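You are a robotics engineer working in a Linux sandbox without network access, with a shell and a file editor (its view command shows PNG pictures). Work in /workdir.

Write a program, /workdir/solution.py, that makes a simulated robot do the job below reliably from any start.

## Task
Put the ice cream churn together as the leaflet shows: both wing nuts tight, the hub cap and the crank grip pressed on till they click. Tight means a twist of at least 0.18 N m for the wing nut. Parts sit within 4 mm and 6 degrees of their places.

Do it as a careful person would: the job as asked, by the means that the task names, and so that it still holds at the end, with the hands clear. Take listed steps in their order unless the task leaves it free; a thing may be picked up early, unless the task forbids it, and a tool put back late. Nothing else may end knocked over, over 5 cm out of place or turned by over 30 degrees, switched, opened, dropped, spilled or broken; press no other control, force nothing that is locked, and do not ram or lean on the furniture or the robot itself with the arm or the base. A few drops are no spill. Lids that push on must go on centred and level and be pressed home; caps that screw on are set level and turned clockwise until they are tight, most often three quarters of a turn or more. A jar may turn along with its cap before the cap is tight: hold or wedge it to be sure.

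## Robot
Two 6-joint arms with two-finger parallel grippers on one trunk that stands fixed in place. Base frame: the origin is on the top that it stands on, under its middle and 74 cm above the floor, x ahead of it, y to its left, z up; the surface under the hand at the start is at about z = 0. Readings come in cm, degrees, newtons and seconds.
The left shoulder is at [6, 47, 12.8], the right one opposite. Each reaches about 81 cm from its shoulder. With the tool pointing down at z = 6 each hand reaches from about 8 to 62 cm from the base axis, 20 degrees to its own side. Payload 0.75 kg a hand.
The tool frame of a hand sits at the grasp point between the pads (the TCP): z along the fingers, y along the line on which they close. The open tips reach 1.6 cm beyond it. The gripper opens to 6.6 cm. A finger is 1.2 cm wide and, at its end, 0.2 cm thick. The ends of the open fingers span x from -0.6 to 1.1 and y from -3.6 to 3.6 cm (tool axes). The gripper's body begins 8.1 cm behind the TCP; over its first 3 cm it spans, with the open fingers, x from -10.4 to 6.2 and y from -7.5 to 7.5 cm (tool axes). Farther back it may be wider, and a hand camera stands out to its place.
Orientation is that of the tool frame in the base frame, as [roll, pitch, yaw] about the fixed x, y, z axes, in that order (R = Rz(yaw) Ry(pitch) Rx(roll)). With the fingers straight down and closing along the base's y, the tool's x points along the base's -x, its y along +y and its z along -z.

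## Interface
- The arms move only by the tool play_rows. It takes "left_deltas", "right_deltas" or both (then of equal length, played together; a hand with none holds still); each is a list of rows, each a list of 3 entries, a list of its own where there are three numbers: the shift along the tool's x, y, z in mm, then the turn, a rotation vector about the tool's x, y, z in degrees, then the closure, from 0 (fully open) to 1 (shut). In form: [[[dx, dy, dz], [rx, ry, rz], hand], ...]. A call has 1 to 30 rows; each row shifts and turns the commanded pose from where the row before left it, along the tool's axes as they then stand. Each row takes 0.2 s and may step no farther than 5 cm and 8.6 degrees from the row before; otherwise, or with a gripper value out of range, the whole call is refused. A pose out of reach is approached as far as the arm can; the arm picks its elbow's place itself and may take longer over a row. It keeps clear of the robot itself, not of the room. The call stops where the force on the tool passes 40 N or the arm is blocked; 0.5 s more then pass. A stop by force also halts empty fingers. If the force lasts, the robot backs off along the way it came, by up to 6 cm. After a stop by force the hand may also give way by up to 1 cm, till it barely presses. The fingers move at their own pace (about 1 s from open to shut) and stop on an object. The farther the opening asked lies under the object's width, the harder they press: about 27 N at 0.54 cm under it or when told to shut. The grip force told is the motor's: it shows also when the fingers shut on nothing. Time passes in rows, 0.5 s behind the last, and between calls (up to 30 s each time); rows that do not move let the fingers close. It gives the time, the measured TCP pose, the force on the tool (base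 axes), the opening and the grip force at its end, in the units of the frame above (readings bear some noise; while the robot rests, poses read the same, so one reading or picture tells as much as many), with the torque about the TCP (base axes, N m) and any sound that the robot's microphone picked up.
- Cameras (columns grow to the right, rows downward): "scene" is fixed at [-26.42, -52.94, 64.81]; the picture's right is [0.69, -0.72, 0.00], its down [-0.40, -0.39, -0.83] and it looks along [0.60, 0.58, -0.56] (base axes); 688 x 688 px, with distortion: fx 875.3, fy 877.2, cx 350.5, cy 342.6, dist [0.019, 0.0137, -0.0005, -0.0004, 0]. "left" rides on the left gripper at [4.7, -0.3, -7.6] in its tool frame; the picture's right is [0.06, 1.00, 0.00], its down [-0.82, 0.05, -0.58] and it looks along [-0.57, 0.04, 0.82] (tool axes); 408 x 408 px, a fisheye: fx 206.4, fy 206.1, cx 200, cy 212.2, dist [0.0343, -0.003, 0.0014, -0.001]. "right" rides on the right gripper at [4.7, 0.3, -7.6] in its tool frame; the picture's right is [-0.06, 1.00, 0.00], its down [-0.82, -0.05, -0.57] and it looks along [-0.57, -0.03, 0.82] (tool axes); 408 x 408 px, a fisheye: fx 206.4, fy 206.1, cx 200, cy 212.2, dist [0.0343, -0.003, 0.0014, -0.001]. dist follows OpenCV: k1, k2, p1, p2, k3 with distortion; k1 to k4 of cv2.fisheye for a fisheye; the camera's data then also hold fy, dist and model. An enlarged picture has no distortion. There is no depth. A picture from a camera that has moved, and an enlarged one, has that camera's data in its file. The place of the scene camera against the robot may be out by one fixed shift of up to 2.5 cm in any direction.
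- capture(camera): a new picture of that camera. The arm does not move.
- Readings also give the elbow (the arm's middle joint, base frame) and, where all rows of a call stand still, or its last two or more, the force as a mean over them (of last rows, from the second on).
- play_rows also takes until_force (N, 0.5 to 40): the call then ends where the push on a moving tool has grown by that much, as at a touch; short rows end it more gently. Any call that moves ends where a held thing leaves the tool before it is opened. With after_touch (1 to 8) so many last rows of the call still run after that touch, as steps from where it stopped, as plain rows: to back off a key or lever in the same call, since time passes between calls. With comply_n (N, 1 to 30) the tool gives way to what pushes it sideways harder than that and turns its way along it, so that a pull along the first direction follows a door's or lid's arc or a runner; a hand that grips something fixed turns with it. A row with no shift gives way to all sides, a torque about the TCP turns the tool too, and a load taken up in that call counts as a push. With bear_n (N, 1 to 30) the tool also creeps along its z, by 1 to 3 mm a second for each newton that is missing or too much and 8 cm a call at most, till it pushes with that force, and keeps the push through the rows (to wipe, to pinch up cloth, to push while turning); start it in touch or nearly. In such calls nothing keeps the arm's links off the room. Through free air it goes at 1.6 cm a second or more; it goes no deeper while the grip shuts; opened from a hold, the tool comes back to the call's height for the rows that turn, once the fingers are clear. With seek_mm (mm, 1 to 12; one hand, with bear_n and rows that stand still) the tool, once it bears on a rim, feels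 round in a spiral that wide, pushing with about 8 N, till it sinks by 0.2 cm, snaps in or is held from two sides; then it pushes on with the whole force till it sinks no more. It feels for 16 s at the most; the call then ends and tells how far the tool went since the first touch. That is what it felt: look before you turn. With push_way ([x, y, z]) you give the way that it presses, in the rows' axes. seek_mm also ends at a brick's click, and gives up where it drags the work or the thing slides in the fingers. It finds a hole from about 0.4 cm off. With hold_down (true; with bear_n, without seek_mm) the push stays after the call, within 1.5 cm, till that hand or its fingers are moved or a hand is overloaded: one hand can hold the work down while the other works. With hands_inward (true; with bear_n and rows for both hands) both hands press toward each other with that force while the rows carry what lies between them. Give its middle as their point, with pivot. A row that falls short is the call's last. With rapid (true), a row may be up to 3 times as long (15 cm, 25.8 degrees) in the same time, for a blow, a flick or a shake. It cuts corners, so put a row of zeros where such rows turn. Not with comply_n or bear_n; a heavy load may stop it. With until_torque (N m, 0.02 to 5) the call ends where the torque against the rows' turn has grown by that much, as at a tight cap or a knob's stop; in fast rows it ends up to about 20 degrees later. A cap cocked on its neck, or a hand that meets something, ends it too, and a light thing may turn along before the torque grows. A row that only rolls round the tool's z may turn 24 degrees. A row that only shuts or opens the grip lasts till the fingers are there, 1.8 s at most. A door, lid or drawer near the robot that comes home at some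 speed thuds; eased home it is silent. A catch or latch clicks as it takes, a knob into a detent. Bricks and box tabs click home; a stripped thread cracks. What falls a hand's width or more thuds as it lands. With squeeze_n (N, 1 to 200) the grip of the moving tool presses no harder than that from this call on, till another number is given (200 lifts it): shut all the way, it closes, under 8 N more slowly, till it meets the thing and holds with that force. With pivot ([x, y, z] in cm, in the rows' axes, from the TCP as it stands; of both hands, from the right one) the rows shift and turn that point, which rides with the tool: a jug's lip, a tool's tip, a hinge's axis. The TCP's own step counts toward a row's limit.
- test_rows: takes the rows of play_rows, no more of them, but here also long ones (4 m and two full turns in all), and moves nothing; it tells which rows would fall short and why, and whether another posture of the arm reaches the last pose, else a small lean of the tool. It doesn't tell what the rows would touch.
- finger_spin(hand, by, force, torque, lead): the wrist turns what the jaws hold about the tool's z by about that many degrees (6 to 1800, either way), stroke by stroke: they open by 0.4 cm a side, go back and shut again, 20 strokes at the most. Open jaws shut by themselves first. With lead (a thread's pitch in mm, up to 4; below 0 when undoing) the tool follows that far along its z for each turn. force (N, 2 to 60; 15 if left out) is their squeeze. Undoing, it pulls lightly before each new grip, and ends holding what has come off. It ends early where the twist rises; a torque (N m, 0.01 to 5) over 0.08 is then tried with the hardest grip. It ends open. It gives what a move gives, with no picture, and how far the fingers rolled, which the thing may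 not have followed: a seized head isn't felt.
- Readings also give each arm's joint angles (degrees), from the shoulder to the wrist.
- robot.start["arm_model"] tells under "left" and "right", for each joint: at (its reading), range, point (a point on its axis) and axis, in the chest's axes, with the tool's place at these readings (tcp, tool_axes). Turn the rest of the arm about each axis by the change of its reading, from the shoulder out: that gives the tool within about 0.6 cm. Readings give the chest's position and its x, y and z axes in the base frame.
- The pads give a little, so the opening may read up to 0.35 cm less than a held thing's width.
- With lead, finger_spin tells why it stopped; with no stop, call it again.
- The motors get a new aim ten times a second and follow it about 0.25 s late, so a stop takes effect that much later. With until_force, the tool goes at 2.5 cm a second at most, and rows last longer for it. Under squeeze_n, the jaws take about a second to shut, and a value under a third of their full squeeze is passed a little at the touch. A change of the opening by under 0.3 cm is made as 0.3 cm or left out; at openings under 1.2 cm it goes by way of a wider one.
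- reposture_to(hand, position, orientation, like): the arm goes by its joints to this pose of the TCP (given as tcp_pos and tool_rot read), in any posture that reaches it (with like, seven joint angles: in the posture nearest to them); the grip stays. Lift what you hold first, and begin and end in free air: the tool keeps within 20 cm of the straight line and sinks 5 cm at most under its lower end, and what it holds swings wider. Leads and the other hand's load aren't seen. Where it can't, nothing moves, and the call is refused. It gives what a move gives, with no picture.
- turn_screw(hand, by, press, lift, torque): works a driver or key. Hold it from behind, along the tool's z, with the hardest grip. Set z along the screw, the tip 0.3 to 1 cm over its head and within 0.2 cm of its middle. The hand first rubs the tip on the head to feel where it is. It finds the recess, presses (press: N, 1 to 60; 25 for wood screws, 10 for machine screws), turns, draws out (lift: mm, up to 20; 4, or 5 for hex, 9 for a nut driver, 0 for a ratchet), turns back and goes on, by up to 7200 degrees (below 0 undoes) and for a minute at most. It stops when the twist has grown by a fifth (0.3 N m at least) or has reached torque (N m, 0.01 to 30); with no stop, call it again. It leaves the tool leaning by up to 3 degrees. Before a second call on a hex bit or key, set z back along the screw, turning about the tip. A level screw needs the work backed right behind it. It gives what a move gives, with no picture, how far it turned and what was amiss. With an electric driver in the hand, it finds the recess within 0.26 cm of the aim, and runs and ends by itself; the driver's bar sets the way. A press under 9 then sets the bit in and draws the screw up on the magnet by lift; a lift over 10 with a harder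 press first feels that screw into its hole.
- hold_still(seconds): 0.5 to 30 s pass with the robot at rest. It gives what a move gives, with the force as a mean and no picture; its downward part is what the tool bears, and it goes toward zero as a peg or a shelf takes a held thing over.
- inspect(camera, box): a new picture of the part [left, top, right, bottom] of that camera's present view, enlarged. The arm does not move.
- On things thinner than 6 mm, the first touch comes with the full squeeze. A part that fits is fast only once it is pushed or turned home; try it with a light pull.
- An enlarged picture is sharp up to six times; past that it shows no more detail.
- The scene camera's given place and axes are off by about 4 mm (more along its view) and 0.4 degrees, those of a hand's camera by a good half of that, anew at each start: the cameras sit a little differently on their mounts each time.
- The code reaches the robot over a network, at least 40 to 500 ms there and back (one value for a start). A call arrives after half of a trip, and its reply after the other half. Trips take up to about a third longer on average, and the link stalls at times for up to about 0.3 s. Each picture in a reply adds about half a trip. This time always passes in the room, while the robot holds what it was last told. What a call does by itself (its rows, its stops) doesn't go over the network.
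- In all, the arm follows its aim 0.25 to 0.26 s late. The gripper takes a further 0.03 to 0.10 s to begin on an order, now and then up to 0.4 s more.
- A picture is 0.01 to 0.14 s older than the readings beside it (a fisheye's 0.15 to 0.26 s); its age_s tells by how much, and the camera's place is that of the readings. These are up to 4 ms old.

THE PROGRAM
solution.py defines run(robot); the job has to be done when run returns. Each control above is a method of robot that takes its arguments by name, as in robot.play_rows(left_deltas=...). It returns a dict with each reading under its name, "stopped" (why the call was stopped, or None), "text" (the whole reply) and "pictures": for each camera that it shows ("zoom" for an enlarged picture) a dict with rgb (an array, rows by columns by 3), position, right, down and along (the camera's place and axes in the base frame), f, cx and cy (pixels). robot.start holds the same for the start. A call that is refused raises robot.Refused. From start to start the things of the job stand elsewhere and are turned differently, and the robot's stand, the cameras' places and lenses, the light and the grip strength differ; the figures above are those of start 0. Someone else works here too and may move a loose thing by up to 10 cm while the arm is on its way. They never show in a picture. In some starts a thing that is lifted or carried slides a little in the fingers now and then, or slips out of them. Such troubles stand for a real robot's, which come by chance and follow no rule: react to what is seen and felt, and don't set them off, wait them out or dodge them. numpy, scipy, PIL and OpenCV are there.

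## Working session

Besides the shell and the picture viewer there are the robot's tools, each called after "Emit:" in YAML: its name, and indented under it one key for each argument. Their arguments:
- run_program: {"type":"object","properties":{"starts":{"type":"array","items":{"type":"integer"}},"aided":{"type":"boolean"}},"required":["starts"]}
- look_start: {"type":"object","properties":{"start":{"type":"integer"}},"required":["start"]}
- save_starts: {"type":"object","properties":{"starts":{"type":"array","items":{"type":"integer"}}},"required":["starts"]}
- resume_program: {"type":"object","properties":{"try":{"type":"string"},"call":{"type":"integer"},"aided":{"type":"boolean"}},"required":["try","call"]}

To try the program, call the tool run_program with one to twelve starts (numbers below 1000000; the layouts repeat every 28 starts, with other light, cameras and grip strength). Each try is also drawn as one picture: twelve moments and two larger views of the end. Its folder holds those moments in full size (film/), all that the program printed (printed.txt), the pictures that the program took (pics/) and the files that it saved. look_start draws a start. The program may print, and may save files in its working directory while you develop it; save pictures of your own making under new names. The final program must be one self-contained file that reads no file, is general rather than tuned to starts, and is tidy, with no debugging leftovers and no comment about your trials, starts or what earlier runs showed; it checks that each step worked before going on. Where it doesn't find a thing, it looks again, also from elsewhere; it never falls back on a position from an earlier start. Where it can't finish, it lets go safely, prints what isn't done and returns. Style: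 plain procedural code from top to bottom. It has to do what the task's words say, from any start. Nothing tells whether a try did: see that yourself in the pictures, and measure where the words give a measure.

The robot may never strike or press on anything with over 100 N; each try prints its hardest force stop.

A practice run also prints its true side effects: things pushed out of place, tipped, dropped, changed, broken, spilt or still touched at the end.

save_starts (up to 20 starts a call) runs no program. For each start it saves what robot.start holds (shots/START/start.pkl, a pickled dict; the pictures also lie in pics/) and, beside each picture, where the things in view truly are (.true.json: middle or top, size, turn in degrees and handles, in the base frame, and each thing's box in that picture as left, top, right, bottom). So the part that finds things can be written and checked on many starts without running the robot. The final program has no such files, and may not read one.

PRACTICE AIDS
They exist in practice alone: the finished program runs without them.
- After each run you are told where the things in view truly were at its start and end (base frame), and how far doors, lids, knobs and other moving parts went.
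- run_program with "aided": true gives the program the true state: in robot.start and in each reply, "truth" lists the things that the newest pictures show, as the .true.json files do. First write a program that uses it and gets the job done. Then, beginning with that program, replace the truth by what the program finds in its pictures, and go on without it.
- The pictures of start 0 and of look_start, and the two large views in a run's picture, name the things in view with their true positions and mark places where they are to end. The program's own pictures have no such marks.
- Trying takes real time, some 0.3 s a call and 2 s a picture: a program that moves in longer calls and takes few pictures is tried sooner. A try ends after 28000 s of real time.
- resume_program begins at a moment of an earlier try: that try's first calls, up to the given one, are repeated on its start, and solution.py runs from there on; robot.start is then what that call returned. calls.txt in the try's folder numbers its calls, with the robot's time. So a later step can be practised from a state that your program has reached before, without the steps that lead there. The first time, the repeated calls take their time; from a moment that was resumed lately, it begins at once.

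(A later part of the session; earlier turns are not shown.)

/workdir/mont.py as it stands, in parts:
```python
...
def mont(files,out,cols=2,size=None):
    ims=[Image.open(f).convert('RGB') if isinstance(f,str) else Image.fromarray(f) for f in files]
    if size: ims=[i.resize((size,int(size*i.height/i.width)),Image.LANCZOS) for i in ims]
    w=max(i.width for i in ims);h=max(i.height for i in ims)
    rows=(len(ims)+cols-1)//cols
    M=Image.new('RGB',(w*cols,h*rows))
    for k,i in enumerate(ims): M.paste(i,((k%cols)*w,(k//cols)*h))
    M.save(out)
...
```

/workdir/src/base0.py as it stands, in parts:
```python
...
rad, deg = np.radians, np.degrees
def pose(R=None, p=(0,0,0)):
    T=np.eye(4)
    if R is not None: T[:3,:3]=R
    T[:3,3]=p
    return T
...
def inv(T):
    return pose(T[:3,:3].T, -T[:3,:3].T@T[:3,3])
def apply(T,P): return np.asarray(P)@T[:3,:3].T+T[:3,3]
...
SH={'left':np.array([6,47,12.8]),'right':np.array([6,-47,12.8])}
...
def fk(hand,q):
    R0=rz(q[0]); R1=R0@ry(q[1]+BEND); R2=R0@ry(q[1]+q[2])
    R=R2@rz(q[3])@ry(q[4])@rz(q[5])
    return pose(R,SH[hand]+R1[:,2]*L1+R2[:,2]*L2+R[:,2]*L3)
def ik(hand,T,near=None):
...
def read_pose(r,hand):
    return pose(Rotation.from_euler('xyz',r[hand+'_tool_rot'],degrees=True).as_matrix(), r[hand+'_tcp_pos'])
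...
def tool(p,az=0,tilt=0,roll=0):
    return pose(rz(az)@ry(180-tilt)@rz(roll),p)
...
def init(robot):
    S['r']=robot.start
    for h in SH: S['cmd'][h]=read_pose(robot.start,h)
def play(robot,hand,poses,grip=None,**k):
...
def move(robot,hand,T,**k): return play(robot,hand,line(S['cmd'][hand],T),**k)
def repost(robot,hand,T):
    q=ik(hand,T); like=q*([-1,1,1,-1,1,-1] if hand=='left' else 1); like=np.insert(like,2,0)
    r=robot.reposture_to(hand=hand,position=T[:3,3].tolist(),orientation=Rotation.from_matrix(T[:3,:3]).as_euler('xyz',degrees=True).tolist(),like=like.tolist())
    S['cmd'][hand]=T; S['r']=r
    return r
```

Emit:
run_program:
  starts: [0]

```text
start 0: the program ran to its end; ended at 215 s after 115 calls; force stops 0; side effects: none; picture: runs/006_start0/film.png
truly, at the start (base frame, cm): churn tub middle [18.2, 3.6, 8.8], turned -101.0 degrees; freezer can middle [18.9, 22.7, 5.8], turned 106.0 degrees; dasher middle [21.3, 32.6, 9.0], turned 75.0 degrees; can lid middle [32.7, 47.0, 1.2], turned 127.0 degrees; churn bridge middle [30.9, -17.5, 0.6], turned -90.0 degrees; brass bush middle [42.4, -5.4, 1.1], turned 62.0 degrees; churn crank middle [34.3, 7.0, 1.4], turned -81.0 degrees; wing nut middle [10.4, -13.3, 0.8], turned 101.0 degrees; wing nut middle [29.9, -31.1, 0.8], turned -150.0 degrees; hub cap middle [46.0, -20.8, 0.9], turned 79.0 degrees; crank grip middle [30.8, -3.4, 1.2], turned 109.0 degrees; dasher block middle [36.8, 29.5, 1.2], turned -90.0 degrees; ice cream churn leaflet middle [56.8, 7.0, 13.3], turned -93.0 degrees; pump collar middle [32.8, -49.0, 1.7], turned -90.0 degrees
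truly, at the end (base frame, cm): churn tub middle [18.2, 3.6, 8.8], turned -101.0 degrees; freezer can middle [18.9, 22.7, 5.8], turned 106.0 degrees; dasher middle [21.3, 32.6, 9.0], turned 75.0 degrees; can lid middle [32.7, 47.0, 1.2], turned 127.0 degrees; churn bridge middle [30.9, -17.5, 0.6], turned -90.0 degrees; brass bush middle [42.4, -5.4, 1.1], turned 62.0 degrees; churn crank middle [34.3, 7.0, 1.4], turned -81.0 degrees; wing nut middle [10.4, -13.3, 0.8], turned 101.0 degrees; wing nut middle [29.9, -31.1, 0.8], turned -150.0 degrees; hub cap middle [46.0, -20.8, 0.9], turned 79.0 degrees; crank grip middle [30.8, -3.4, 1.2], turned 109.0 degrees; dasher block middle [36.8, 29.5, 1.2], turned -90.0 degrees; pump collar middle [32.8, -49.0, 1.7], turned -90.0 degrees; square pump jar middle [34.8, -58.0, 5.3], turned -84.0 degrees; dosing cup middle [23.3, -56.0, 2.6], turned -90.0 degrees; ice cream churn leaflet middle [56.8, 7.0, 13.3], turned -93.0 degrees
] [-0.08  1.41 -0.29  0.02  0.53 -0.36] [-0.1, -1.0, 0.4]
2 20 1
   [ 0.25 -0.33 -1.23] [ 0.01 -0.13 -1.21] [-0.09  1.33  0.42 -0.02  0.1  -0.13] [0.0, -0.3, -0.9]
   [-0.01  0.34 -0.83] [ 0.05 -0.02 -0.84] [-0.    0.98  0.17  0.09  0.21  0.05] [1.9, -0.9, 1.0]
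   [ 0.15 -0.18 -1.49] [ 0.12 -0.03 -1.06] [ 0.05  1.12  0.39  0.12  0.03 -0.11] [-0.8, 1.0, -0.5]
   [-0.09  0.15 -0.65] [ 0.02  0.11 -0.93] [ 0.06  0.76  0.69  0.1   0.06 -0.06] [-1.6, 2.8, -3.2]
joint 0 [-0.19 -0.26 -0.08 -0.26] [-0.26  0.64  0.1  -0.17  0.25  0.02]
joint 1 [-0.31  0.6   0.93 -0.14] [ 0.01 -0.14  0.22 -0.19  0.3   0.06]
joint 2 [-0.27  0.72  1.01  0.1 ] [ 0.08  0.37  0.1   0.04  0.14 -0.25]
joint 3 [-0.72  0.61  0.43 -0.21] [-0.13  0.37  0.38 -0.21  0.04 -0.01]
joint 4 [-0.33  0.42  0.37 -0.08] [-0.11  0.38  0.4  -0.04 -0.08 -0.12]
joint 5 [ 0.27  0.34  0.73 -0.35] [-0.05  0.43  0.38  0.23  0.13 -0.35]
1 10 1
   [-0.39  0.28 -0.96] [-0.19  0.1  -0.56] [-0.11  0.43  0.49  0.09  0.03 -0.16] [-0.2, 0.5, 0.4]
   [ 0.    0.05 -0.48] [-0.11  0.06 -0.51] [ 0.15  0.61  0.29 -0.41 -0.    0.68] [0.8, -1.0, -0.6]
   [-0.31  0.46 -0.63] [-0.18  0.15 -0.54] [-0.13  0.38  0.51  0.29  0.04 -0.62] [-0.7, -0.5, -1.4]
   [-0.1  -0.25 -0.21] [-0.12  0.1  -0.44] [ 0.17  0.48  0.27 -0.36  0.08  0.57] [2.9, -1.1, 0.6]
1.5 14 1
   [-0.46  0.42 -0.68] [-0.28  0.08 -0.63] [-0.15  0.56  0.48 -0.16  0.15  0.09] [-0.3, 1.4, -1.5]
   [-0.3   0.36 -1.13] [-0.2   0.17 -0.54] [-0.02  0.36  0.48  0.07  0.16 -0.39] [-0.2, -0.3, -1.3]
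   [-0.1  -0.06  0.1 ] [-0.19  0.23 -0.56] [ 0.24  0.28  0.68 -0.22 -0.17  0.15] [-1.7, -0.6, 0.4]
   [-0.02  0.12 -0.43] [-0.11  0.24 -0.38] [ 0.21  0.26  0.31 -0.    0.27  0.  ] [-0.3, -0.5, -0.5]
1 8 2
   [-0.41  0.34 -1.21] [ 0.04  0.05 -0.34] [ 0.09  0.45  0.21  0.11 -0.23 -0.03] [0.3, 0.5, 0.7]
   [ 0.25  0.09 -0.01] [ 0.02  0.06 -0.67] [ 0.04  0.99  0.31  0.21 -0.29 -0.28] [1.0, -0.9, -0.9]
   [-0.1   0.11 -1.  ] [-0.19  0.08 -0.58] [-0.07  0.51  0.46 -0.05  0.03 -0.11] [0.2, 0.7, -1.0]
   [-0.06  0.04 -0.32] [-0.07  0.25 -0.59] [ 0.31  0.64  0.43  0.01 -0.01  0.35] [-0.7, -0.4, 0.1]
2 20 1
   [-0.17  0.2  -0.72] [-0.06  0.11 -0.42] [ 0.22  0.57  0.19 -0.23  0.06  0.36] [1.4, -0.7, 1.3]
   [-0.22  0.23 -1.18] [-0.1   0.05 -0.56] [-0.03  0.62  0.32 -0.04 -0.   -0.22] [1.5, -0.8, -0.1]
   [ 0.18  0.11 -0.44] [-0.11  0.08 -0.49] [ 0.13  0.57  0.28 -0.32  0.05  0.3 ] [0.4, 0.2, 0.8]
   [-0.18  0.34 -0.53] [-0.04  0.1  -0.7 ] [ 0.1   0.96  0.36  0.02 -0.21 -0.1 ] [3.0, -1.7, -0.9]
```

```bash
cd /workdir; cat > solution.py <<'EOF'
import sys; sys.path.insert(0,'/workdir/src')
from base0 import *
np.set_printoptions(precision=2,suppress=True,linewidth=250)
def run(robot):
    sys.stdout=open('log.txt','w',buffering=1)
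    init(robot)
    repost(robot,'right',tool([30,-45,30]))
    h='left'
    rng=np.random.default_rng(0)
    T0=tool([30,10,24],-55,25)
    repost(robot,h,T0); q0=ik(h,T0)
    Q=lambda r: ik(h,read_pose(r,h))
    # all joints stepped together
    step=np.array([.05,.1,-.1,.1,.1,.1])
    q=q0.copy()
    for sg in (1,-1):
        for i in range(22):
            q=q+sg*step
            r=play(robot,h,[fk(h,q)])
            print(sg,i,Q(r)-q0,Q(r)-q)
    r=robot.hold_still(seconds=3); print('hold',Q(r)-q0)
    r=robot.hold_still(seconds=10); print('hold',Q(r)-q0)
    for n in (2,4,8):
      print('approach',n)
      for t in range(6):
        q=q0+rng.normal(size=6)*0.3
        A=np.array([.8,-2,-1.5,1,1,1.2])
        ps=[fk(h,q+A)]*2+[fk(h,q+A*(1-i/n)) for i in range(1,n+1)]
        r=play(robot,h,ps); a=Q(r)-q; e=read_pose(r,h)[:3,3]-fk(h,q)[:3,3]
        r=robot.hold_still(seconds=1)
        print('  ',e,a,Q(r)-q-a)
EOF
```

```text
(no output)
```

Emit:
run_program:
  starts: [0]

```text
start 0: the program ran to its end; ended at 117 s after 84 calls; force stops 0; side effects: none; picture: runs/007_start0/film.png
truly, at the start (base frame, cm): churn tub middle [18.2, 3.6, 8.8], turned -101.0 degrees; freezer can middle [18.9, 22.7, 5.8], turned 106.0 degrees; dasher middle [21.3, 32.6, 9.0], turned 75.0 degrees; can lid middle [32.7, 47.0, 1.2], turned 127.0 degrees; churn bridge middle [30.9, -17.5, 0.6], turned -90.0 degrees; brass bush middle [42.4, -5.4, 1.1], turned 62.0 degrees; churn crank middle [34.3, 7.0, 1.4], turned -81.0 degrees; wing nut middle [10.4, -13.3, 0.8], turned 101.0 degrees; wing nut middle [29.9, -31.1, 0.8], turned -150.0 degrees; hub cap middle [46.0, -20.8, 0.9], turned 79.0 degrees; crank grip middle [30.8, -3.4, 1.2], turned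 109.0 degrees; dasher block middle [36.8, 29.5, 1.2], turned -90.0 degrees; ice cream churn leaflet middle [56.8, 7.0, 13.3], turned -93.0 degrees; pump collar middle [32.8, -49.0, 1.7], turned -90.0 degrees
truly, at the end (base frame, cm): churn tub middle [18.2, 3.6, 8.8], turned -101.0 degrees; freezer can middle [18.9, 22.7, 5.8], turned 106.0 degrees; dasher middle [21.3, 32.6, 9.0], turned 75.0 degrees; can lid middle [32.7, 47.0, 1.2], turned 127.0 degrees; churn bridge middle [30.9, -17.5, 0.6], turned -90.0 degrees; brass bush middle [42.4, -5.4, 1.1], turned 62.0 degrees; churn crank middle [34.3, 7.0, 1.4], turned -81.0 degrees; wing nut middle [10.4, -13.3, 0.8], turned 101.0 degrees; wing nut middle [29.9, -31.1, 0.8], turned -150.0 degrees; hub cap middle [46.0, -20.8, 0.9], turned 79.0 degrees; crank grip middle [30.8, -3.4, 1.2], turned 109.0 degrees; pump collar middle [32.8, -49.0, 1.7], turned -90.0 degrees; square pump jar middle [34.8, -58.0, 5.3], turned -84.0 degrees; dasher block middle [36.8, 29.5, 1.2], turned -90.0 degrees; ice cream churn leaflet middle [56.8, 7.0, 13.3], turned -93.0 degrees; dosing cup middle [23.3, -56.0, 2.6], turned -90.0 degrees
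```

```bash
cd /workdir; cat $(ls -d runs/* | tail -1)/log.txt
```

```text
1 0 [ 0.2   1.51  0.02 -0.04  0.26 -0.1 ] [ 0.15  1.41  0.12 -0.14  0.16 -0.2 ]
1 1 [ 0.2   1.48  0.04 -0.06  0.28  0.19] [ 0.1   1.28  0.24 -0.26  0.08 -0.01]
1 2 [ 0.21  1.48  0.05 -0.04  0.28  0.37] [ 0.06  1.18  0.35 -0.34 -0.02  0.07]
1 3 [0.17 1.4  0.14 0.2  0.27 0.22] [-0.03  1.    0.54 -0.2  -0.13 -0.18]
1 4 [0.19 1.37 0.18 0.26 0.26 0.31] [-0.06  0.87  0.68 -0.24 -0.24 -0.19]
1 5 [0.21 1.37 0.18 0.32 0.26 0.39] [-0.09  0.77  0.78 -0.28 -0.34 -0.21]
1 6 [0.28 1.34 0.22 0.23 0.55 0.59] [-0.07  0.64  0.92 -0.47 -0.15 -0.11]
1 7 [0.27 1.36 0.17 0.41 0.58 0.6 ] [-0.13  0.56  0.97 -0.39 -0.22 -0.2 ]
1 8 [0.29 1.4  0.04 1.05 0.69 0.61] [-0.16  0.5   0.94  0.15 -0.21 -0.29]
1 9 [ 0.31  1.4  -0.13  1.26  0.97  0.55] [-0.19  0.4   0.87  0.26 -0.03 -0.45]
1 10 [ 0.33  1.39 -0.17  1.2   1.01  0.69] [-0.22  0.29  0.93  0.1  -0.09 -0.41]
1 11 [ 0.27  1.42 -0.4   1.29  1.31  0.7 ] [-0.33  0.22  0.8   0.09  0.11 -0.5 ]
1 12 [ 0.47  1.43 -0.48  1.23  1.37  1.1 ] [-0.18  0.13  0.82 -0.07  0.07 -0.2 ]
1 13 [ 0.5   1.45 -0.51  1.21  1.38  1.13] [-0.2   0.05  0.89 -0.19 -0.02 -0.27]
1 14 [ 0.62  1.48 -0.5   1.27  1.34  1.22] [-0.13 -0.02  1.   -0.23 -0.16 -0.28]
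1 15 [ 0.6   1.52 -0.47  1.35  1.27  1.26] [-0.2  -0.08  1.13 -0.25 -0.33 -0.34]
1 16 [ 0.68  2.08 -1.11  1.66  1.94  1.41] [-0.17  0.38  0.59 -0.04  0.24 -0.29]
1 17 [ 0.73  2.06 -1.14  1.7   1.98  1.53] [-0.17  0.26  0.66 -0.1   0.18 -0.27]
1 18 [ 0.79  2.08 -1.19  1.68  2.01  1.6 ] [-0.16  0.18  0.71 -0.22  0.11 -0.3 ]
1 19 [ 0.93  2.34 -1.36  1.69  2.11  1.82] [-0.07  0.34  0.64 -0.31  0.11 -0.18]
1 20 [ 0.97  2.45 -1.48  2.14  2.22  1.87] [-0.08  0.35  0.62  0.04  0.12 -0.23]
1 21 [ 0.93  2.46 -1.51  2.26  2.24  1.78] [-0.17  0.26  0.69  0.06  0.04 -0.42]
-1 0 [ 0.94  2.48 -1.54  2.26  2.25  1.79] [-0.11  0.38  0.56  0.16  0.15 -0.31]
-1 1 [ 0.96  2.48 -1.59  1.92  2.29  1.96] [-0.04  0.48  0.41 -0.08  0.29 -0.04]
-1 2 [ 0.94  2.5  -1.61  1.97  2.3   1.82] [-0.01  0.6   0.29  0.07  0.4  -0.08]
-1 3 [ 0.94  2.44 -1.51  1.97  2.16  1.81] [0.04 0.64 0.29 0.17 0.36 0.01]
-1 4 [ 0.93  2.48 -1.54  1.87  1.86  1.83] [0.08 0.78 0.16 0.17 0.16 0.13]
-1 5 [ 0.92  2.48 -1.53  1.7   1.84  1.8 ] [0.12 0.88 0.07 0.1  0.24 0.2 ]
-1 6 [ 0.98  2.47 -1.55  1.56  1.86  1.91] [ 0.23  0.97 -0.05  0.06  0.36  0.41]
-1 7 [ 0.93  2.45 -1.08  1.59  1.42  1.83] [0.23 1.05 0.32 0.19 0.02 0.43]
-1 8 [ 0.87  2.49 -1.05  1.59  1.47  1.59] [0.22 1.19 0.25 0.29 0.17 0.29]
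-1 9 [ 0.88  2.36 -0.89  1.05  1.33  1.55] [ 0.28  1.16  0.31 -0.15  0.13  0.35]
-1 10 [ 0.83  2.36 -0.91  1.    1.35  1.43] [ 0.28  1.26  0.19 -0.1   0.25  0.33]
-1 11 [ 0.72  2.42 -0.99  1.05  1.48  1.31] [0.22 1.42 0.01 0.05 0.48 0.31]
-1 12 [ 0.54  2.41 -0.98  1.06  1.29  1.05] [ 0.09  1.51 -0.08  0.16  0.39  0.15]
-1 13 [ 0.31  2.31 -0.96  1.15  1.37  0.8 ] [-0.09  1.51 -0.16  0.35  0.57 -0.  ]
-1 14 [ 0.34  2.11 -0.72  0.58  0.92  0.88] [-0.01  1.41 -0.02 -0.12  0.22  0.18]
-1 15 [ 0.32  1.98 -0.52  0.59  0.85  0.85] [ 0.02  1.38  0.08 -0.01  0.25  0.25]
-1 16 [ 0.3   1.98 -0.52  0.64  0.85  0.71] [ 0.05  1.48 -0.02  0.14  0.35  0.21]
-1 17 [ 0.36  1.97 -0.49  0.57  0.83  0.9 ] [ 0.16  1.57 -0.09  0.17  0.43  0.5 ]
-1 18 [ 0.33  1.67 -0.19  0.39  0.44  0.19] [ 0.18  1.37  0.11  0.09  0.14 -0.11]
-1 19 [ 0.28  1.63 -0.18  0.34  0.47  0.09] [ 0.18  1.43  0.02  0.14  0.27 -0.11]
-1 20 [ 0.06  1.61 -0.16  0.33  0.47 -0.11] [ 0.01  1.51 -0.06  0.23  0.37 -0.21]
-1 21 [ 0.05  1.6  -0.15  0.33  0.46 -0.12] [ 0.05  1.6  -0.15  0.33  0.46 -0.12]
hold [ 0.03  1.46  0.01  0.35  0.35 -0.15]
hold [-0.06  1.33  0.08  0.35  0.31 -0.14]
approach 2
   [-0.04  0.03 -0.15] [-0.01  0.22 -0.12 -0.03  0.41  0.27] [-0.04  0.08  0.05  0.02 -0.03 -0.05]
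   [ 0.14  0.15 -0.03] [ 0.13  0.2  -0.33  0.32  0.64  0.3 ] [ 0.03  0.1   0.11 -0.3  -0.22  0.07]
   [-0.01  0.35 -0.23] [ 0.14 -0.33  0.71  0.21  0.02  0.14] [-0.03 -0.04  0.15  0.02 -0.1  -0.04]
   [ 0.07  0.19 -0.03] [ 0.15  0.03 -0.1   0.14  0.52  0.26] [ 0.03  0.07 -0.01 -0.13  0.13  0.08]
   [ 0.    0.11 -0.16] [-0.07  0.22 -0.13  0.35  0.55 -0.28] [-0.01  0.05  0.01 -0.    0.04 -0.01]
   [ 0.13  0.17 -0.11] [ 0.13  0.02  0.12  0.32  0.13 -0.2 ] [-0.    0.1  -0.02 -0.11  0.01  0.05]
approach 4
   [ 0.12  0.06 -0.12] [ 0.1   0.34 -0.31  0.17  0.47  0.  ] [-0.   -0.02  0.12  0.   -0.1  -0.01]
   [ 0.07  0.25 -0.15] [ 0.18 -0.11  0.33  0.17  0.13 -0.  ] [-0.03  0.04  0.02  0.01  0.04 -0.03]
   [ 0.09  0.14 -0.15] [ 0.06  0.19 -0.06  0.33  0.38 -0.01] [-0.01 -0.05  0.23 -0.1  -0.19  0.03]
   [-0.01  0.1  -0.32] [-0.01  0.16  0.27  0.16  0.1  -0.07] [-0.01  0.05 -0.01 -0.    0.06 -0.01]
   [ 0.11  0.1  -0.  ] [ 0.1   0.21 -0.36  0.21  0.58  0.3 ] [ 0.01 -0.06  0.14 -0.   -0.09  0.01]
   [ 0.01  0.21 -0.25] [ 0.07  0.05  0.27  0.23  0.26 -0.18] [-0.    0.04  0.02 -0.    0.04 -0.  ]
approach 8
   [ 0.1   0.09 -0.24] [0.11 0.23 0.07 0.16 0.12 0.01] [-0.01  0.05 -0.01  0.    0.06 -0.01]
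   [ 0.02  0.17 -0.13] [-0.05  0.04  0.09  0.45  0.34 -0.19] [-0.    0.04  0.02 -0.    0.04 -0.  ]
   [-0.    0.17 -0.28] [ 0.03  0.03  0.37  0.2   0.07 -0.01] [-0.01 -0.01  0.1   0.01 -0.1  -0.02]
   [-0.03  0.12 -0.07] [-0.15  0.08 -0.1   0.5   0.51 -0.2 ] [ 0.04 -0.01  0.11 -0.13 -0.1   0.09]
   [-0.05  0.06 -0.09] [-0.22  0.11 -0.08  0.51  0.4  -0.3 ] [-0.01 -0.01  0.11  0.01 -0.1  -0.02]
   [ 0.08  0.26 -0.14] [ 0.12 -0.04  0.19  0.36  0.32  0.07] [-0.    0.04  0.03 -0.    0.04 -0.  ]
```

```bash
cd /workdir; cat > solution.py <<'EOF'
import sys; sys.path.insert(0,'/workdir/src')
from base0 import *
np.set_printoptions(precision=2,suppress=True,linewidth=250)
def run(robot):
    sys.stdout=open('log.txt','w',buffering=1)
    init(robot)
    out=[]
    repost(robot,'right',tool([10,-80,25],-83))
    repost(robot,'left',tool([10,80,25],83))
    r=robot.capture(camera='scene'); truth=r['truth']
    out.append(('full',None,r['pictures']['scene']))
    if isinstance(truth,dict): truth=truth['things']
    print(truth)
    for t in truth:
        if 'box' not in t and 'boxes' not in t: continue
        if t['name'] not in ('churn tub','freezer can','dasher','can lid','churn bridge','brass bush','churn crank','wing nut','hub cap','crank grip','dasher block'): continue
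        b=t['box'] if 'box' in t else t['boxes'].get('scene')
        if b is None: continue
        c=[(b[0]+b[2])/2,(b[1]+b[3])/2]; w=max(b[2]-b[0]+16,b[3]-b[1]+16,100)/2
        c=np.clip(c,w,688-w)
        r=robot.inspect(camera='scene',box=[int(c[0]-w),int(c[1]-w),int(c[0]+w),int(c[1]+w)])
        out.append((t['name'],t,r['pictures']['zoom']))
    pickle.dump(out,open('data.pkl','wb'))
EOF
```

```text
(no output)
```

Emit:
run_program:
  starts: [0,17]
  aided: true

```text
start 0: the program ran to its end; ended at 7 s after 3 calls; force stops 0; side effects: none; picture: runs/008_start0/film.png
truly, at the start (base frame, cm): churn tub middle [18.2, 3.6, 8.8], turned -101.0 degrees; freezer can middle [18.9, 22.7, 5.8], turned 106.0 degrees; dasher middle [21.3, 32.6, 9.0], turned 75.0 degrees; can lid middle [32.7, 47.0, 1.2], turned 127.0 degrees; churn bridge middle [30.9, -17.5, 0.6], turned -90.0 degrees; brass bush middle [42.4, -5.4, 1.1], turned 62.0 degrees; churn crank middle [34.3, 7.0, 1.4], turned -81.0 degrees; wing nut middle [10.4, -13.3, 0.8], turned 101.0 degrees; wing nut middle [29.9, -31.1, 0.8], turned -150.0 degrees; hub cap middle [46.0, -20.8, 0.9], turned 79.0 degrees; crank grip middle [30.8, -3.4, 1.2], turned 109.0 degrees; dasher block middle [36.8, 29.5, 1.2], turned -90.0 degrees; ice cream churn leaflet middle [56.8, 7.0, 13.3], turned -93.0 degrees; pump collar middle [32.8, -49.0, 1.7], turned -90.0 degrees
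truly, at the end (base frame, cm): churn tub middle [18.2, 3.6, 8.8], turned -101.0 degrees; freezer can middle [18.9, 22.7, 5.8], turned 106.0 degrees; dasher middle [21.3, 32.6, 9.0], turned 75.0 degrees; can lid middle [32.7, 47.0, 1.2], turned 127.0 degrees; churn bridge middle [30.9, -17.5, 0.6], turned -90.0 degrees; brass bush middle [42.4, -5.4, 1.1], turned 62.0 degrees; churn crank middle [34.3, 7.0, 1.4], turned -81.0 degrees; wing nut middle [10.4, -13.3, 0.8], turned 101.0 degrees; wing nut middle [29.9, -31.1, 0.8], turned -150.0 degrees; hub cap middle [46.0, -20.8, 0.9], turned 79.0 degrees; crank grip middle [30.8, -3.4, 1.2], turned 109.0 degrees; pump stand middle [27.3, -75.0, 1.5], turned -90.0 degrees; dosing cup middle [23.3, -56.0, 2.6], turned -90.0 degrees; drying block middle [34.8, -96.0, 1.7], turned -90.0 degrees; square pump jar middle [34.8, -58.0, 5.3], turned -84.0 degrees

start 17: the program ran to its end; ended at 8 s after 3 calls; force stops 0; side effects: none; picture: runs/008_start17/film.png
truly, at the start (base frame, cm): churn tub middle [25.6, -0.2, 8.8], turned -88.0 degrees; freezer can middle [17.7, 31.2, 5.8], turned 102.0 degrees; dasher middle [27.3, 24.3, 9.0], turned -156.0 degrees; can lid middle [39.5, 9.4, 1.2], turned 119.0 degrees; churn bridge middle [30.6, -23.0, 0.6], turned 64.0 degrees; brass bush middle [12.4, 18.0, 1.1], turned 153.0 degrees; churn crank middle [40.0, 1.1, 1.4], turned -15.0 degrees; wing nut middle [22.9, 14.1, 0.8], turned 173.0 degrees; wing nut middle [10.4, -0.1, 0.8], turned -164.0 degrees; hub cap middle [7.2, -24.6, 0.9], turned -47.0 degrees; crank grip middle [36.7, -6.8, 1.2], turned -33.0 degrees; dasher block middle [36.8, 24.5, 1.2], turned -90.0 degrees; ice cream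 churn leaflet middle [56.9, 3.9, 13.3], turned -87.0 degrees; pump collar middle [32.8, -54.0, 1.7], turned -90.0 degrees
truly, at the end (base frame, cm): churn tub middle [25.6, -0.2, 8.8], turned -88.0 degrees; freezer can middle [17.7, 31.2, 5.8], turned 102.0 degrees; dasher middle [27.3, 24.3, 9.0], turned -156.0 degrees; can lid middle [39.5, 9.4, 1.2], turned 119.0 degrees; churn bridge middle [30.6, -23.0, 0.6], turned 64.0 degrees; brass bush middle [12.4, 18.0, 1.1], turned 153.0 degrees; churn crank middle [40.0, 1.1, 1.4], turned -15.0 degrees; wing nut middle [22.9, 14.1, 0.8], turned 173.0 degrees; wing nut middle [10.4, -0.1, 0.8], turned -164.0 degrees; hub cap middle [7.2, -24.6, 0.9], turned -47.0 degrees; crank grip middle [36.7, -6.8, 1.2], turned -33.0 degrees; pump stand middle [27.3, -80.0, 1.5], turned -90.0 degrees; dosing cup middle [23.3, -61.0, 2.6], turned -90.0 degrees; pump barrel middle [34.8, -94.0, 6.1], turned -90.0 degrees; square pump jar middle [34.8, -63.0, 5.3], turned -84.0 degrees; drying block middle [34.8, -101.0, 1.7], turned -90.0 degrees
```

```bash
cd /workdir; head -c 900 $(ls -d runs/* | tail -1)/log.txt; ls runs/*/data.pkl
```

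```text
[{'name': 'churn tub', 'centre': [25.6, -0.2, 8.8], 'size': [18.2, 13.2, 17.6], 'yaw': -88.0, 'tilt': 0, 'foot_top_z': [0.0, 17.6]}, {'name': 'freezer can', 'centre': [17.7, 31.2, 5.8], 'size': [5.9, 5.9, 11.6], 'yaw': 102.0, 'tilt': 0, 'foot_top_z': [0.0, 11.6]}, {'name': 'dasher', 'centre': [27.3, 24.3, 9.0], 'size': [5.1, 5.1, 18.0], 'yaw': -156.0, 'tilt': 0, 'foot_top_z': [0.0, 18.0]}, {'name': 'can lid', 'centre': [39.5, 9.4, 1.2], 'size': [6.0, 6.0, 2.3], 'yaw': 119.0, 'tilt': 0, 'foot_top_z': [0.0, 2.3]}, {'name': 'churn bridge', 'centre': [30.6, -23.0, 0.6], 'size': [19.2, 3.4, 1.2], 'yaw': 64.0, 'tilt': 0, 'foot_top_z': [0.0, 1.2]}, {'name': 'brass bush', 'centre': [12.4, 18.0, 1.1], 'size': [2.7, 2.6, 2.1], 'yaw': 153.0, 'tilt': 0, 'foot_top_z': [0.0, 2.1]}, {'name': 'churn crank', 'centre': [40.0, 1.1, 1.4], 'size': [7.1, 2.4, 2.8], 'yaw': -15.0, 'tilt': 0, 'foot_top_z': [0.0,runs/008_start0/data.pkl
runs/008_start17/data.pkl
```

```bash
cd /workdir; cat >> src/base0.py <<'EOF'
def cam_pose(p):
    R=np.array([p['right'],p['down'],p['along']]).T; U,_,V=np.linalg.svd(R)
    return pose(U@V,p['position'])
def pixels(p,X):
    X=np.asarray(X,float); d=p.get('dist'); m=p.get('model')
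    if m=='fisheye':
        r=np.hypot(X[...,0],X[...,1])+1e-12; t=np.arctan2(r,X[...,2]); t2=t*t
        s=t*(1+t2*(d[0]+t2*(d[1]+t2*(d[2]+t2*d[3]))))/r; x,y=X[...,0]*s,X[...,1]*s
    else:
        z=np.maximum(X[...,2],1e-3); x,y=X[...,0]/z,X[...,1]/z
        if d is not None:
            r2=np.minimum(x*x+y*y,2); k=1+r2*(d[0]+r2*(d[1]+r2*d[4]))
            x,y=x*k+2*d[2]*x*y+d[3]*(r2+2*x*x),y*k+d[2]*(r2+2*y*y)+2*d[3]*x*y
    return np.stack([p['f']*x+p['cx'],p.get('fy',p['f'])*y+p['cy']],-1)
def zoom_on(robot,camera,full,C,centre,radius,minbox=40):
    X=apply(inv(C),centre); n=full['rgb'].shape[0]
    c=pixels(full,X); w=max(full['f']*radius/np.linalg.norm(X),minbox/2); w=min(w,n/2)
    c=np.clip(c,w,n-w)
    return robot.inspect(camera=camera,box=[int(round(v)) for v in (c[0]-w,c[1]-w,c[0]+w,c[1]+w)])['pictures']['zoom']
EOF
cat > solution.py <<'EOF'
import sys; sys.path.insert(0,'/workdir/src')
from base0 import *
np.set_printoptions(precision=2,suppress=True,linewidth=250)
NAMES=('churn tub','freezer can','dasher','can lid','churn bridge','brass bush','churn crank','wing nut','hub cap','crank grip')
def run(robot):
    sys.stdout=open('log.txt','w',buffering=1)
    init(robot)
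    out=[]
    repost(robot,'right',tool([10,-80,25],-83))
    repost(robot,'left',tool([10,80,25],83))
    r=robot.capture(camera='scene'); truth=[t for t in r['truth'] if t['name'] in NAMES]; full=r['pictures']['scene']
    out.append(('full',None,full,None))
    for t in truth:
        p=zoom_on(robot,'scene',full,cam_pose(full),t['centre'],np.linalg.norm(t['size'])/2+1.5,100)
        out.append((t['name'],t,p,'scene'))
    for t in truth:
        c=np.array(t['centre']); h='left' if c[1]>-3 else 'right'
        az=deg(np.arctan2(*(c-SH[h])[[1,0]]))
        M=inv(read_pose(robot.start,h))@cam_pose(robot.start['pictures'][h]); fullh=robot.start['pictures'][h]
        rad_=np.linalg.norm(t['size'])/2
        for tilt,roll in [(0,0),(15,70),(15,-90)]:
            T=tool(c,az,tilt,roll); T[2,3]=t['foot_top_z'][1]+4.0
            if t['name'] in('churn tub',): T[2,3]=22
            if ik(h,T) is None: continue
            up=T.copy(); up[2,3]=27
            if ik(h,up) is None: up=tool(up[:3,3],az,40,0)
            try:
                repost(robot,h,up); r=move(robot,h,T)
            except robot.Refused as e:
                print(e); continue
            if r['stopped']: print(r['stopped']); break
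            r=robot.hold_still(seconds=0.5)
            f=robot.capture(camera=h)['pictures'][h]
            p=zoom_on(robot,h,fullh,cam_pose(f),c,rad_+1.5,68)
            out.append((t['name'],t,p,h,f,{k:v for k,v in r.items() if k not in('truth','pictures')}))
            move(robot,h,up)
        repost(robot,h,tool([20,60 if h=='left' else -60,30],45 if h=='left' else -45))
    pickle.dump(out,open('data.pkl','wb'))
EOF
```

```text
(no output)
```

Emit:
run_program:
  starts: [17]
  aided: true

```text
start 17: the program ran to its end; ended at 362 s after 223 calls; force stops 0; side effects: none; picture: runs/009_start17/film.png
truly, at the start (base frame, cm): churn tub middle [25.6, -0.2, 8.8], turned -88.0 degrees; freezer can middle [17.7, 31.2, 5.8], turned 102.0 degrees; dasher middle [27.3, 24.3, 9.0], turned -156.0 degrees; can lid middle [39.5, 9.4, 1.2], turned 119.0 degrees; churn bridge middle [30.6, -23.0, 0.6], turned 64.0 degrees; brass bush middle [12.4, 18.0, 1.1], turned 153.0 degrees; churn crank middle [40.0, 1.1, 1.4], turned -15.0 degrees; wing nut middle [22.9, 14.1, 0.8], turned 173.0 degrees; wing nut middle [10.4, -0.1, 0.8], turned -164.0 degrees; hub cap middle [7.2, -24.6, 0.9], turned -47.0 degrees; crank grip middle [36.7, -6.8, 1.2], turned -33.0 degrees; dasher block middle [36.8, 24.5, 1.2], turned -90.0 degrees; ice cream churn leaflet middle [56.9, 3.9, 13.3], turned -87.0 degrees; pump collar middle [32.8, -54.0, 1.7], turned -90.0 degrees
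truly, at the end (base frame, cm): churn tub middle [25.6, -0.2, 8.8], turned -88.0 degrees; freezer can middle [17.7, 31.2, 5.8], turned 102.0 degrees; dasher middle [27.3, 24.3, 9.0], turned -156.0 degrees; can lid middle [39.5, 9.4, 1.2], turned 119.0 degrees; churn bridge middle [30.6, -23.0, 0.6], turned 64.0 degrees; brass bush middle [12.4, 18.0, 1.1], turned 153.0 degrees; churn crank middle [43.1, -3.3, 1.4], turned -8.0 degrees; wing nut middle [22.9, 14.1, 0.8], turned 173.0 degrees; wing nut middle [10.4, -0.1, 0.8], turned -164.0 degrees; hub cap middle [7.2, -24.6, 0.9], turned -47.0 degrees; crank grip middle [36.7, -6.8, 1.2], turned -33.0 degrees; dosing cup middle [23.3, -61.0, 2.6], turned -90.0 degrees; square pump jar middle [34.8, -63.0, 5.3], turned -84.0 degrees; pump collar middle [32.8, -54.0, 1.7], turned -90.0 degrees; pump stand middle [27.3, -80.0, 1.5], turned -90.0 degrees; pump barrel middle [34.8, -94.0, 6.1], turned -90.0 degrees
```

```bash
cd /workdir; R=$(ls -d runs/* | tail -1); echo $R; cat $R/log.txt; python3 -c "
import pickle,mont
d=pickle.load(open('$R/data.pkl','rb'))
for i,e in enumerate(d): print(i,e[0],e[3],e[2]['rgb'].shape[0],e[2]['f'],e[2]['cx'],e[2]['cy'], e[2]['along'] if i>10 else '', e[4]['along'] if i>10 else '') if i<16 else None
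mont.mont([e[2]['rgb'] for e in d[11:] if e[0] not in ('churn tub','freezer can','churn bridge')],'pics/a.png',4)
print([e[0] for e in d[11:]])
"
```

```text
runs/009_start17
0 full None 688 842.2 350.5 342.6  
1 churn tub scene 688 2143.9 258.7 336.4  
2 freezer can scene 688 4121.5 1471.6 -65.4  
3 dasher scene 688 3091.1 992.3 357.0  
4 can lid scene 688 5794.8 677.2 931.2  
5 churn bridge scene 688 3397.8 -494.0 452.9  
6 brass bush scene 688 5799.5 1124.9 -537.9  
7 churn crank scene 688 5794.8 230.5 979.3  
8 wing nut scene 688 5794.8 911.3 52.8  
9 wing nut scene 688 5794.8 92.8 -612.8  
10 hub cap scene 688 5813.8 -1313.2 -745.4  Traceback (most recent call last):
  File "<string>", line 4, in <module>
    for i,e in enumerate(d): print(i,e[0],e[3],e[2]['rgb'].shape[0],e[2]['f'],e[2]['cx'],e[2]['cy'], e[2]['along'] if i>10 else '', e[4]['along'] if i>10 else '') if i<16 else None
                                                                                                                                    ~^^^
IndexError: tuple index out of range
```

View /workdir/pics/a.png

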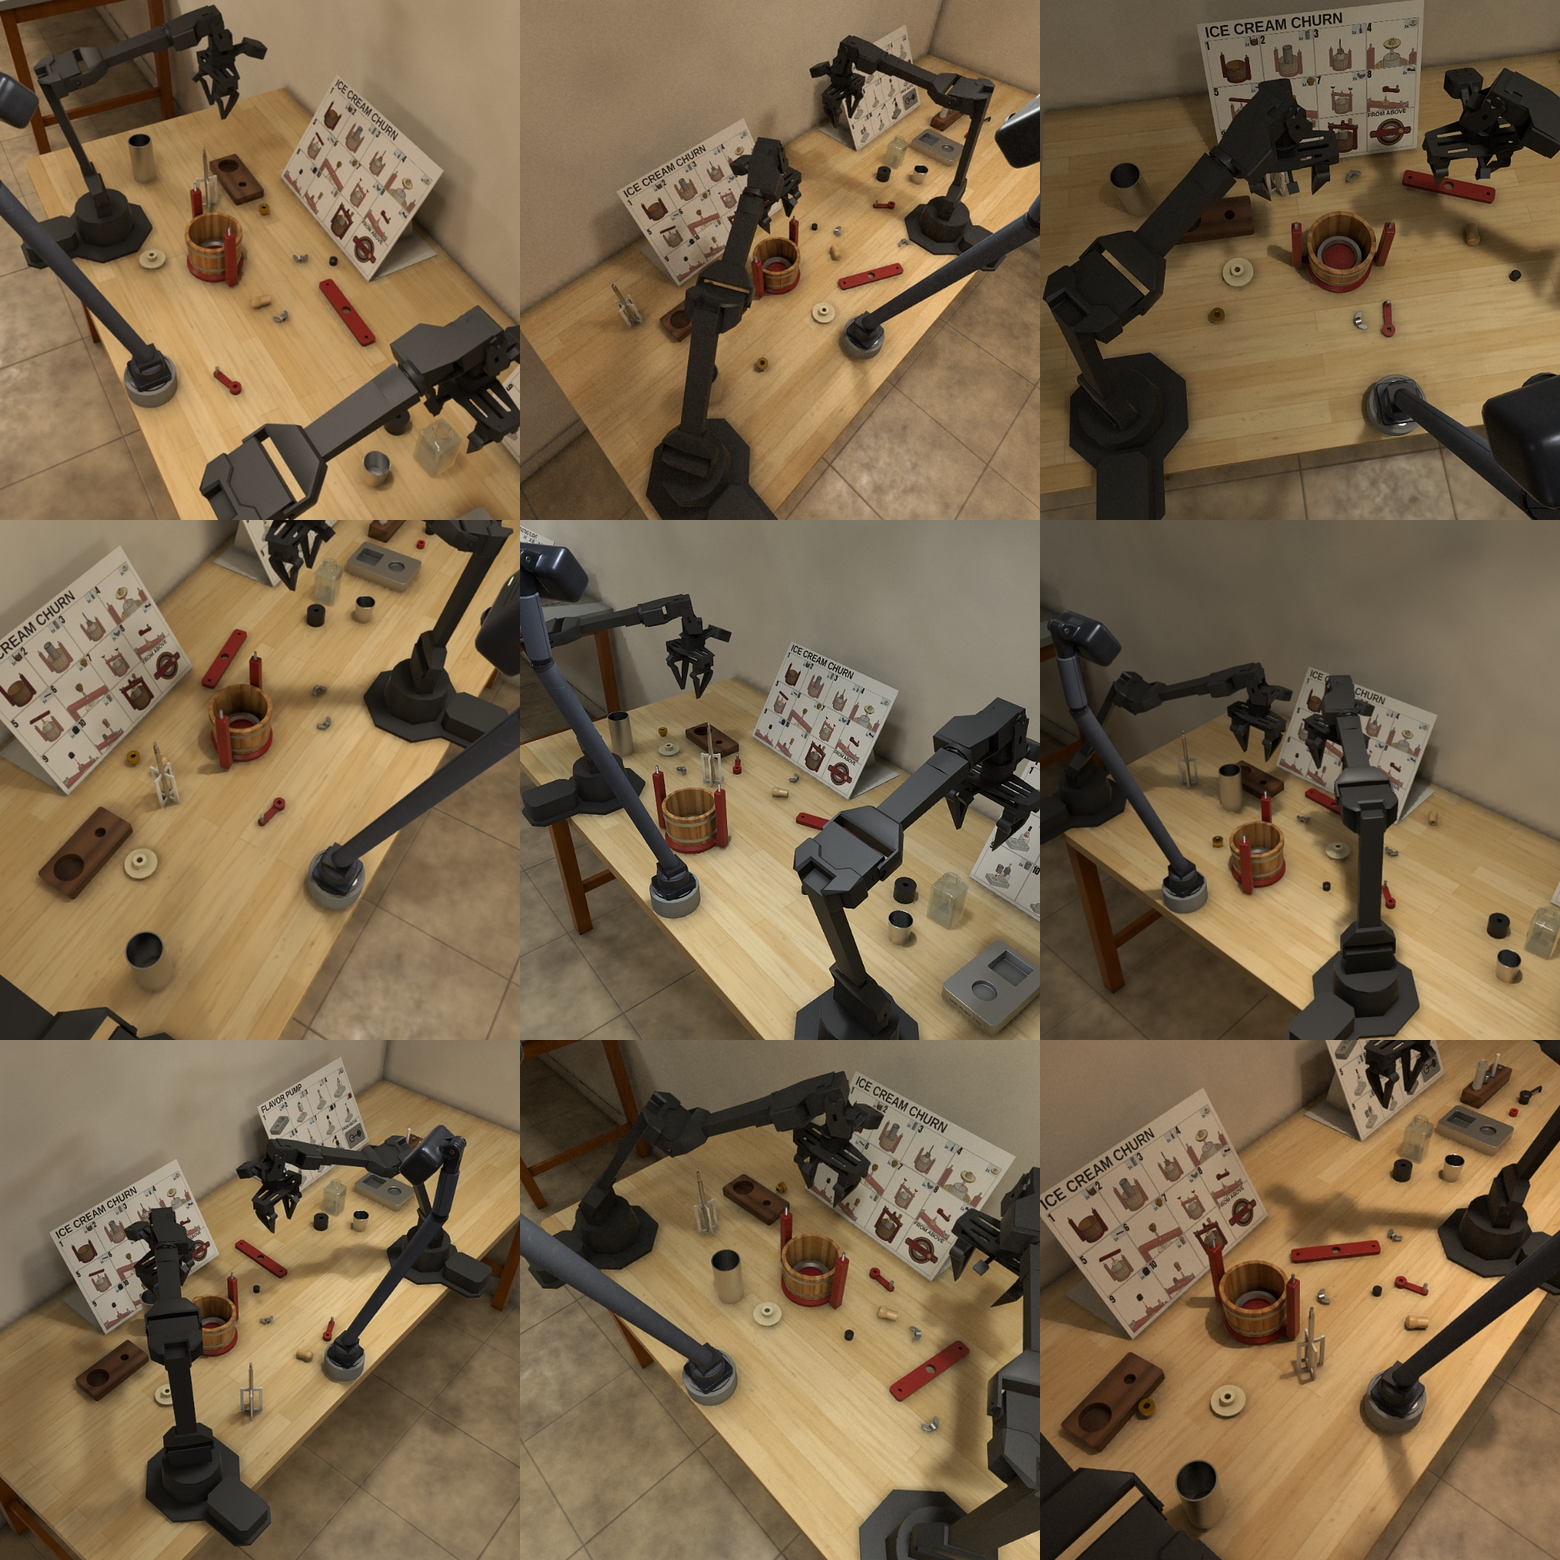

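```bash
cd /workdir; R=runs/009_start17; python3 -c "
import pickle,mont
d=pickle.load(open('$R/data.pkl','rb'))
for i,e in enumerate(d[12:16]): print(i,e[0],e[3],e[2]['rgb'].shape[0],e[2]['f'],e[2]['cx'],e[2]['cy'], e[2]['along'], e[4]['along'])
mont.mont([e[2]['rgb'] for e in d[12:] if e[0] not in ('churn tub','freezer can','churn bridge','churn crank')][:20],'pics/a.png',4,380)
print([(i,e[0]) for i,e in enumerate(d) if i>11])
"
```

```text
0 churn tub left 408 95.1 203.8 203.8 [ 0.2459 -0.501  -0.8298] [ 0.2459 -0.501  -0.8298]
1 churn tub left 408 95.1 203.8 203.8 [-0.331  -0.5747 -0.7484] [-0.3311 -0.5746 -0.7485]
2 churn tub left 408 95.1 203.8 203.8 [ 0.5866  0.0829 -0.8056] [ 0.5866  0.083  -0.8056]
3 freezer can left 408 305.8 203.8 352.6 [ 0.3654 -0.4352 -0.8229] [ 0.3655 -0.4353 -0.8228]
[(12, 'churn tub'), (13, 'churn tub'), (14, 'churn tub'), (15, 'freezer can'), (16, 'freezer can'), (17, 'freezer can'), (18, 'dasher'), (19, 'dasher'), (20, 'dasher'), (21, 'can lid'), (22, 'can lid'), (23, 'can lid'), (24, 'churn bridge'), (25, 'churn bridge'), (26, 'churn bridge'), (27, 'brass bush'), (28, 'brass bush'), (29, 'brass bush'), (30, 'churn crank'), (31, 'churn crank'), (32, 'churn crank'), (33, 'wing nut'), (34, 'wing nut'), (35, 'wing nut'), (36, 'wing nut'), (37, 'wing nut'), (38, 'wing nut'), (39, 'hub cap'), (40, 'hub cap'), (41, 'hub cap'), (42, 'crank grip'), (43, 'crank grip'), (44, 'crank grip')]
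```

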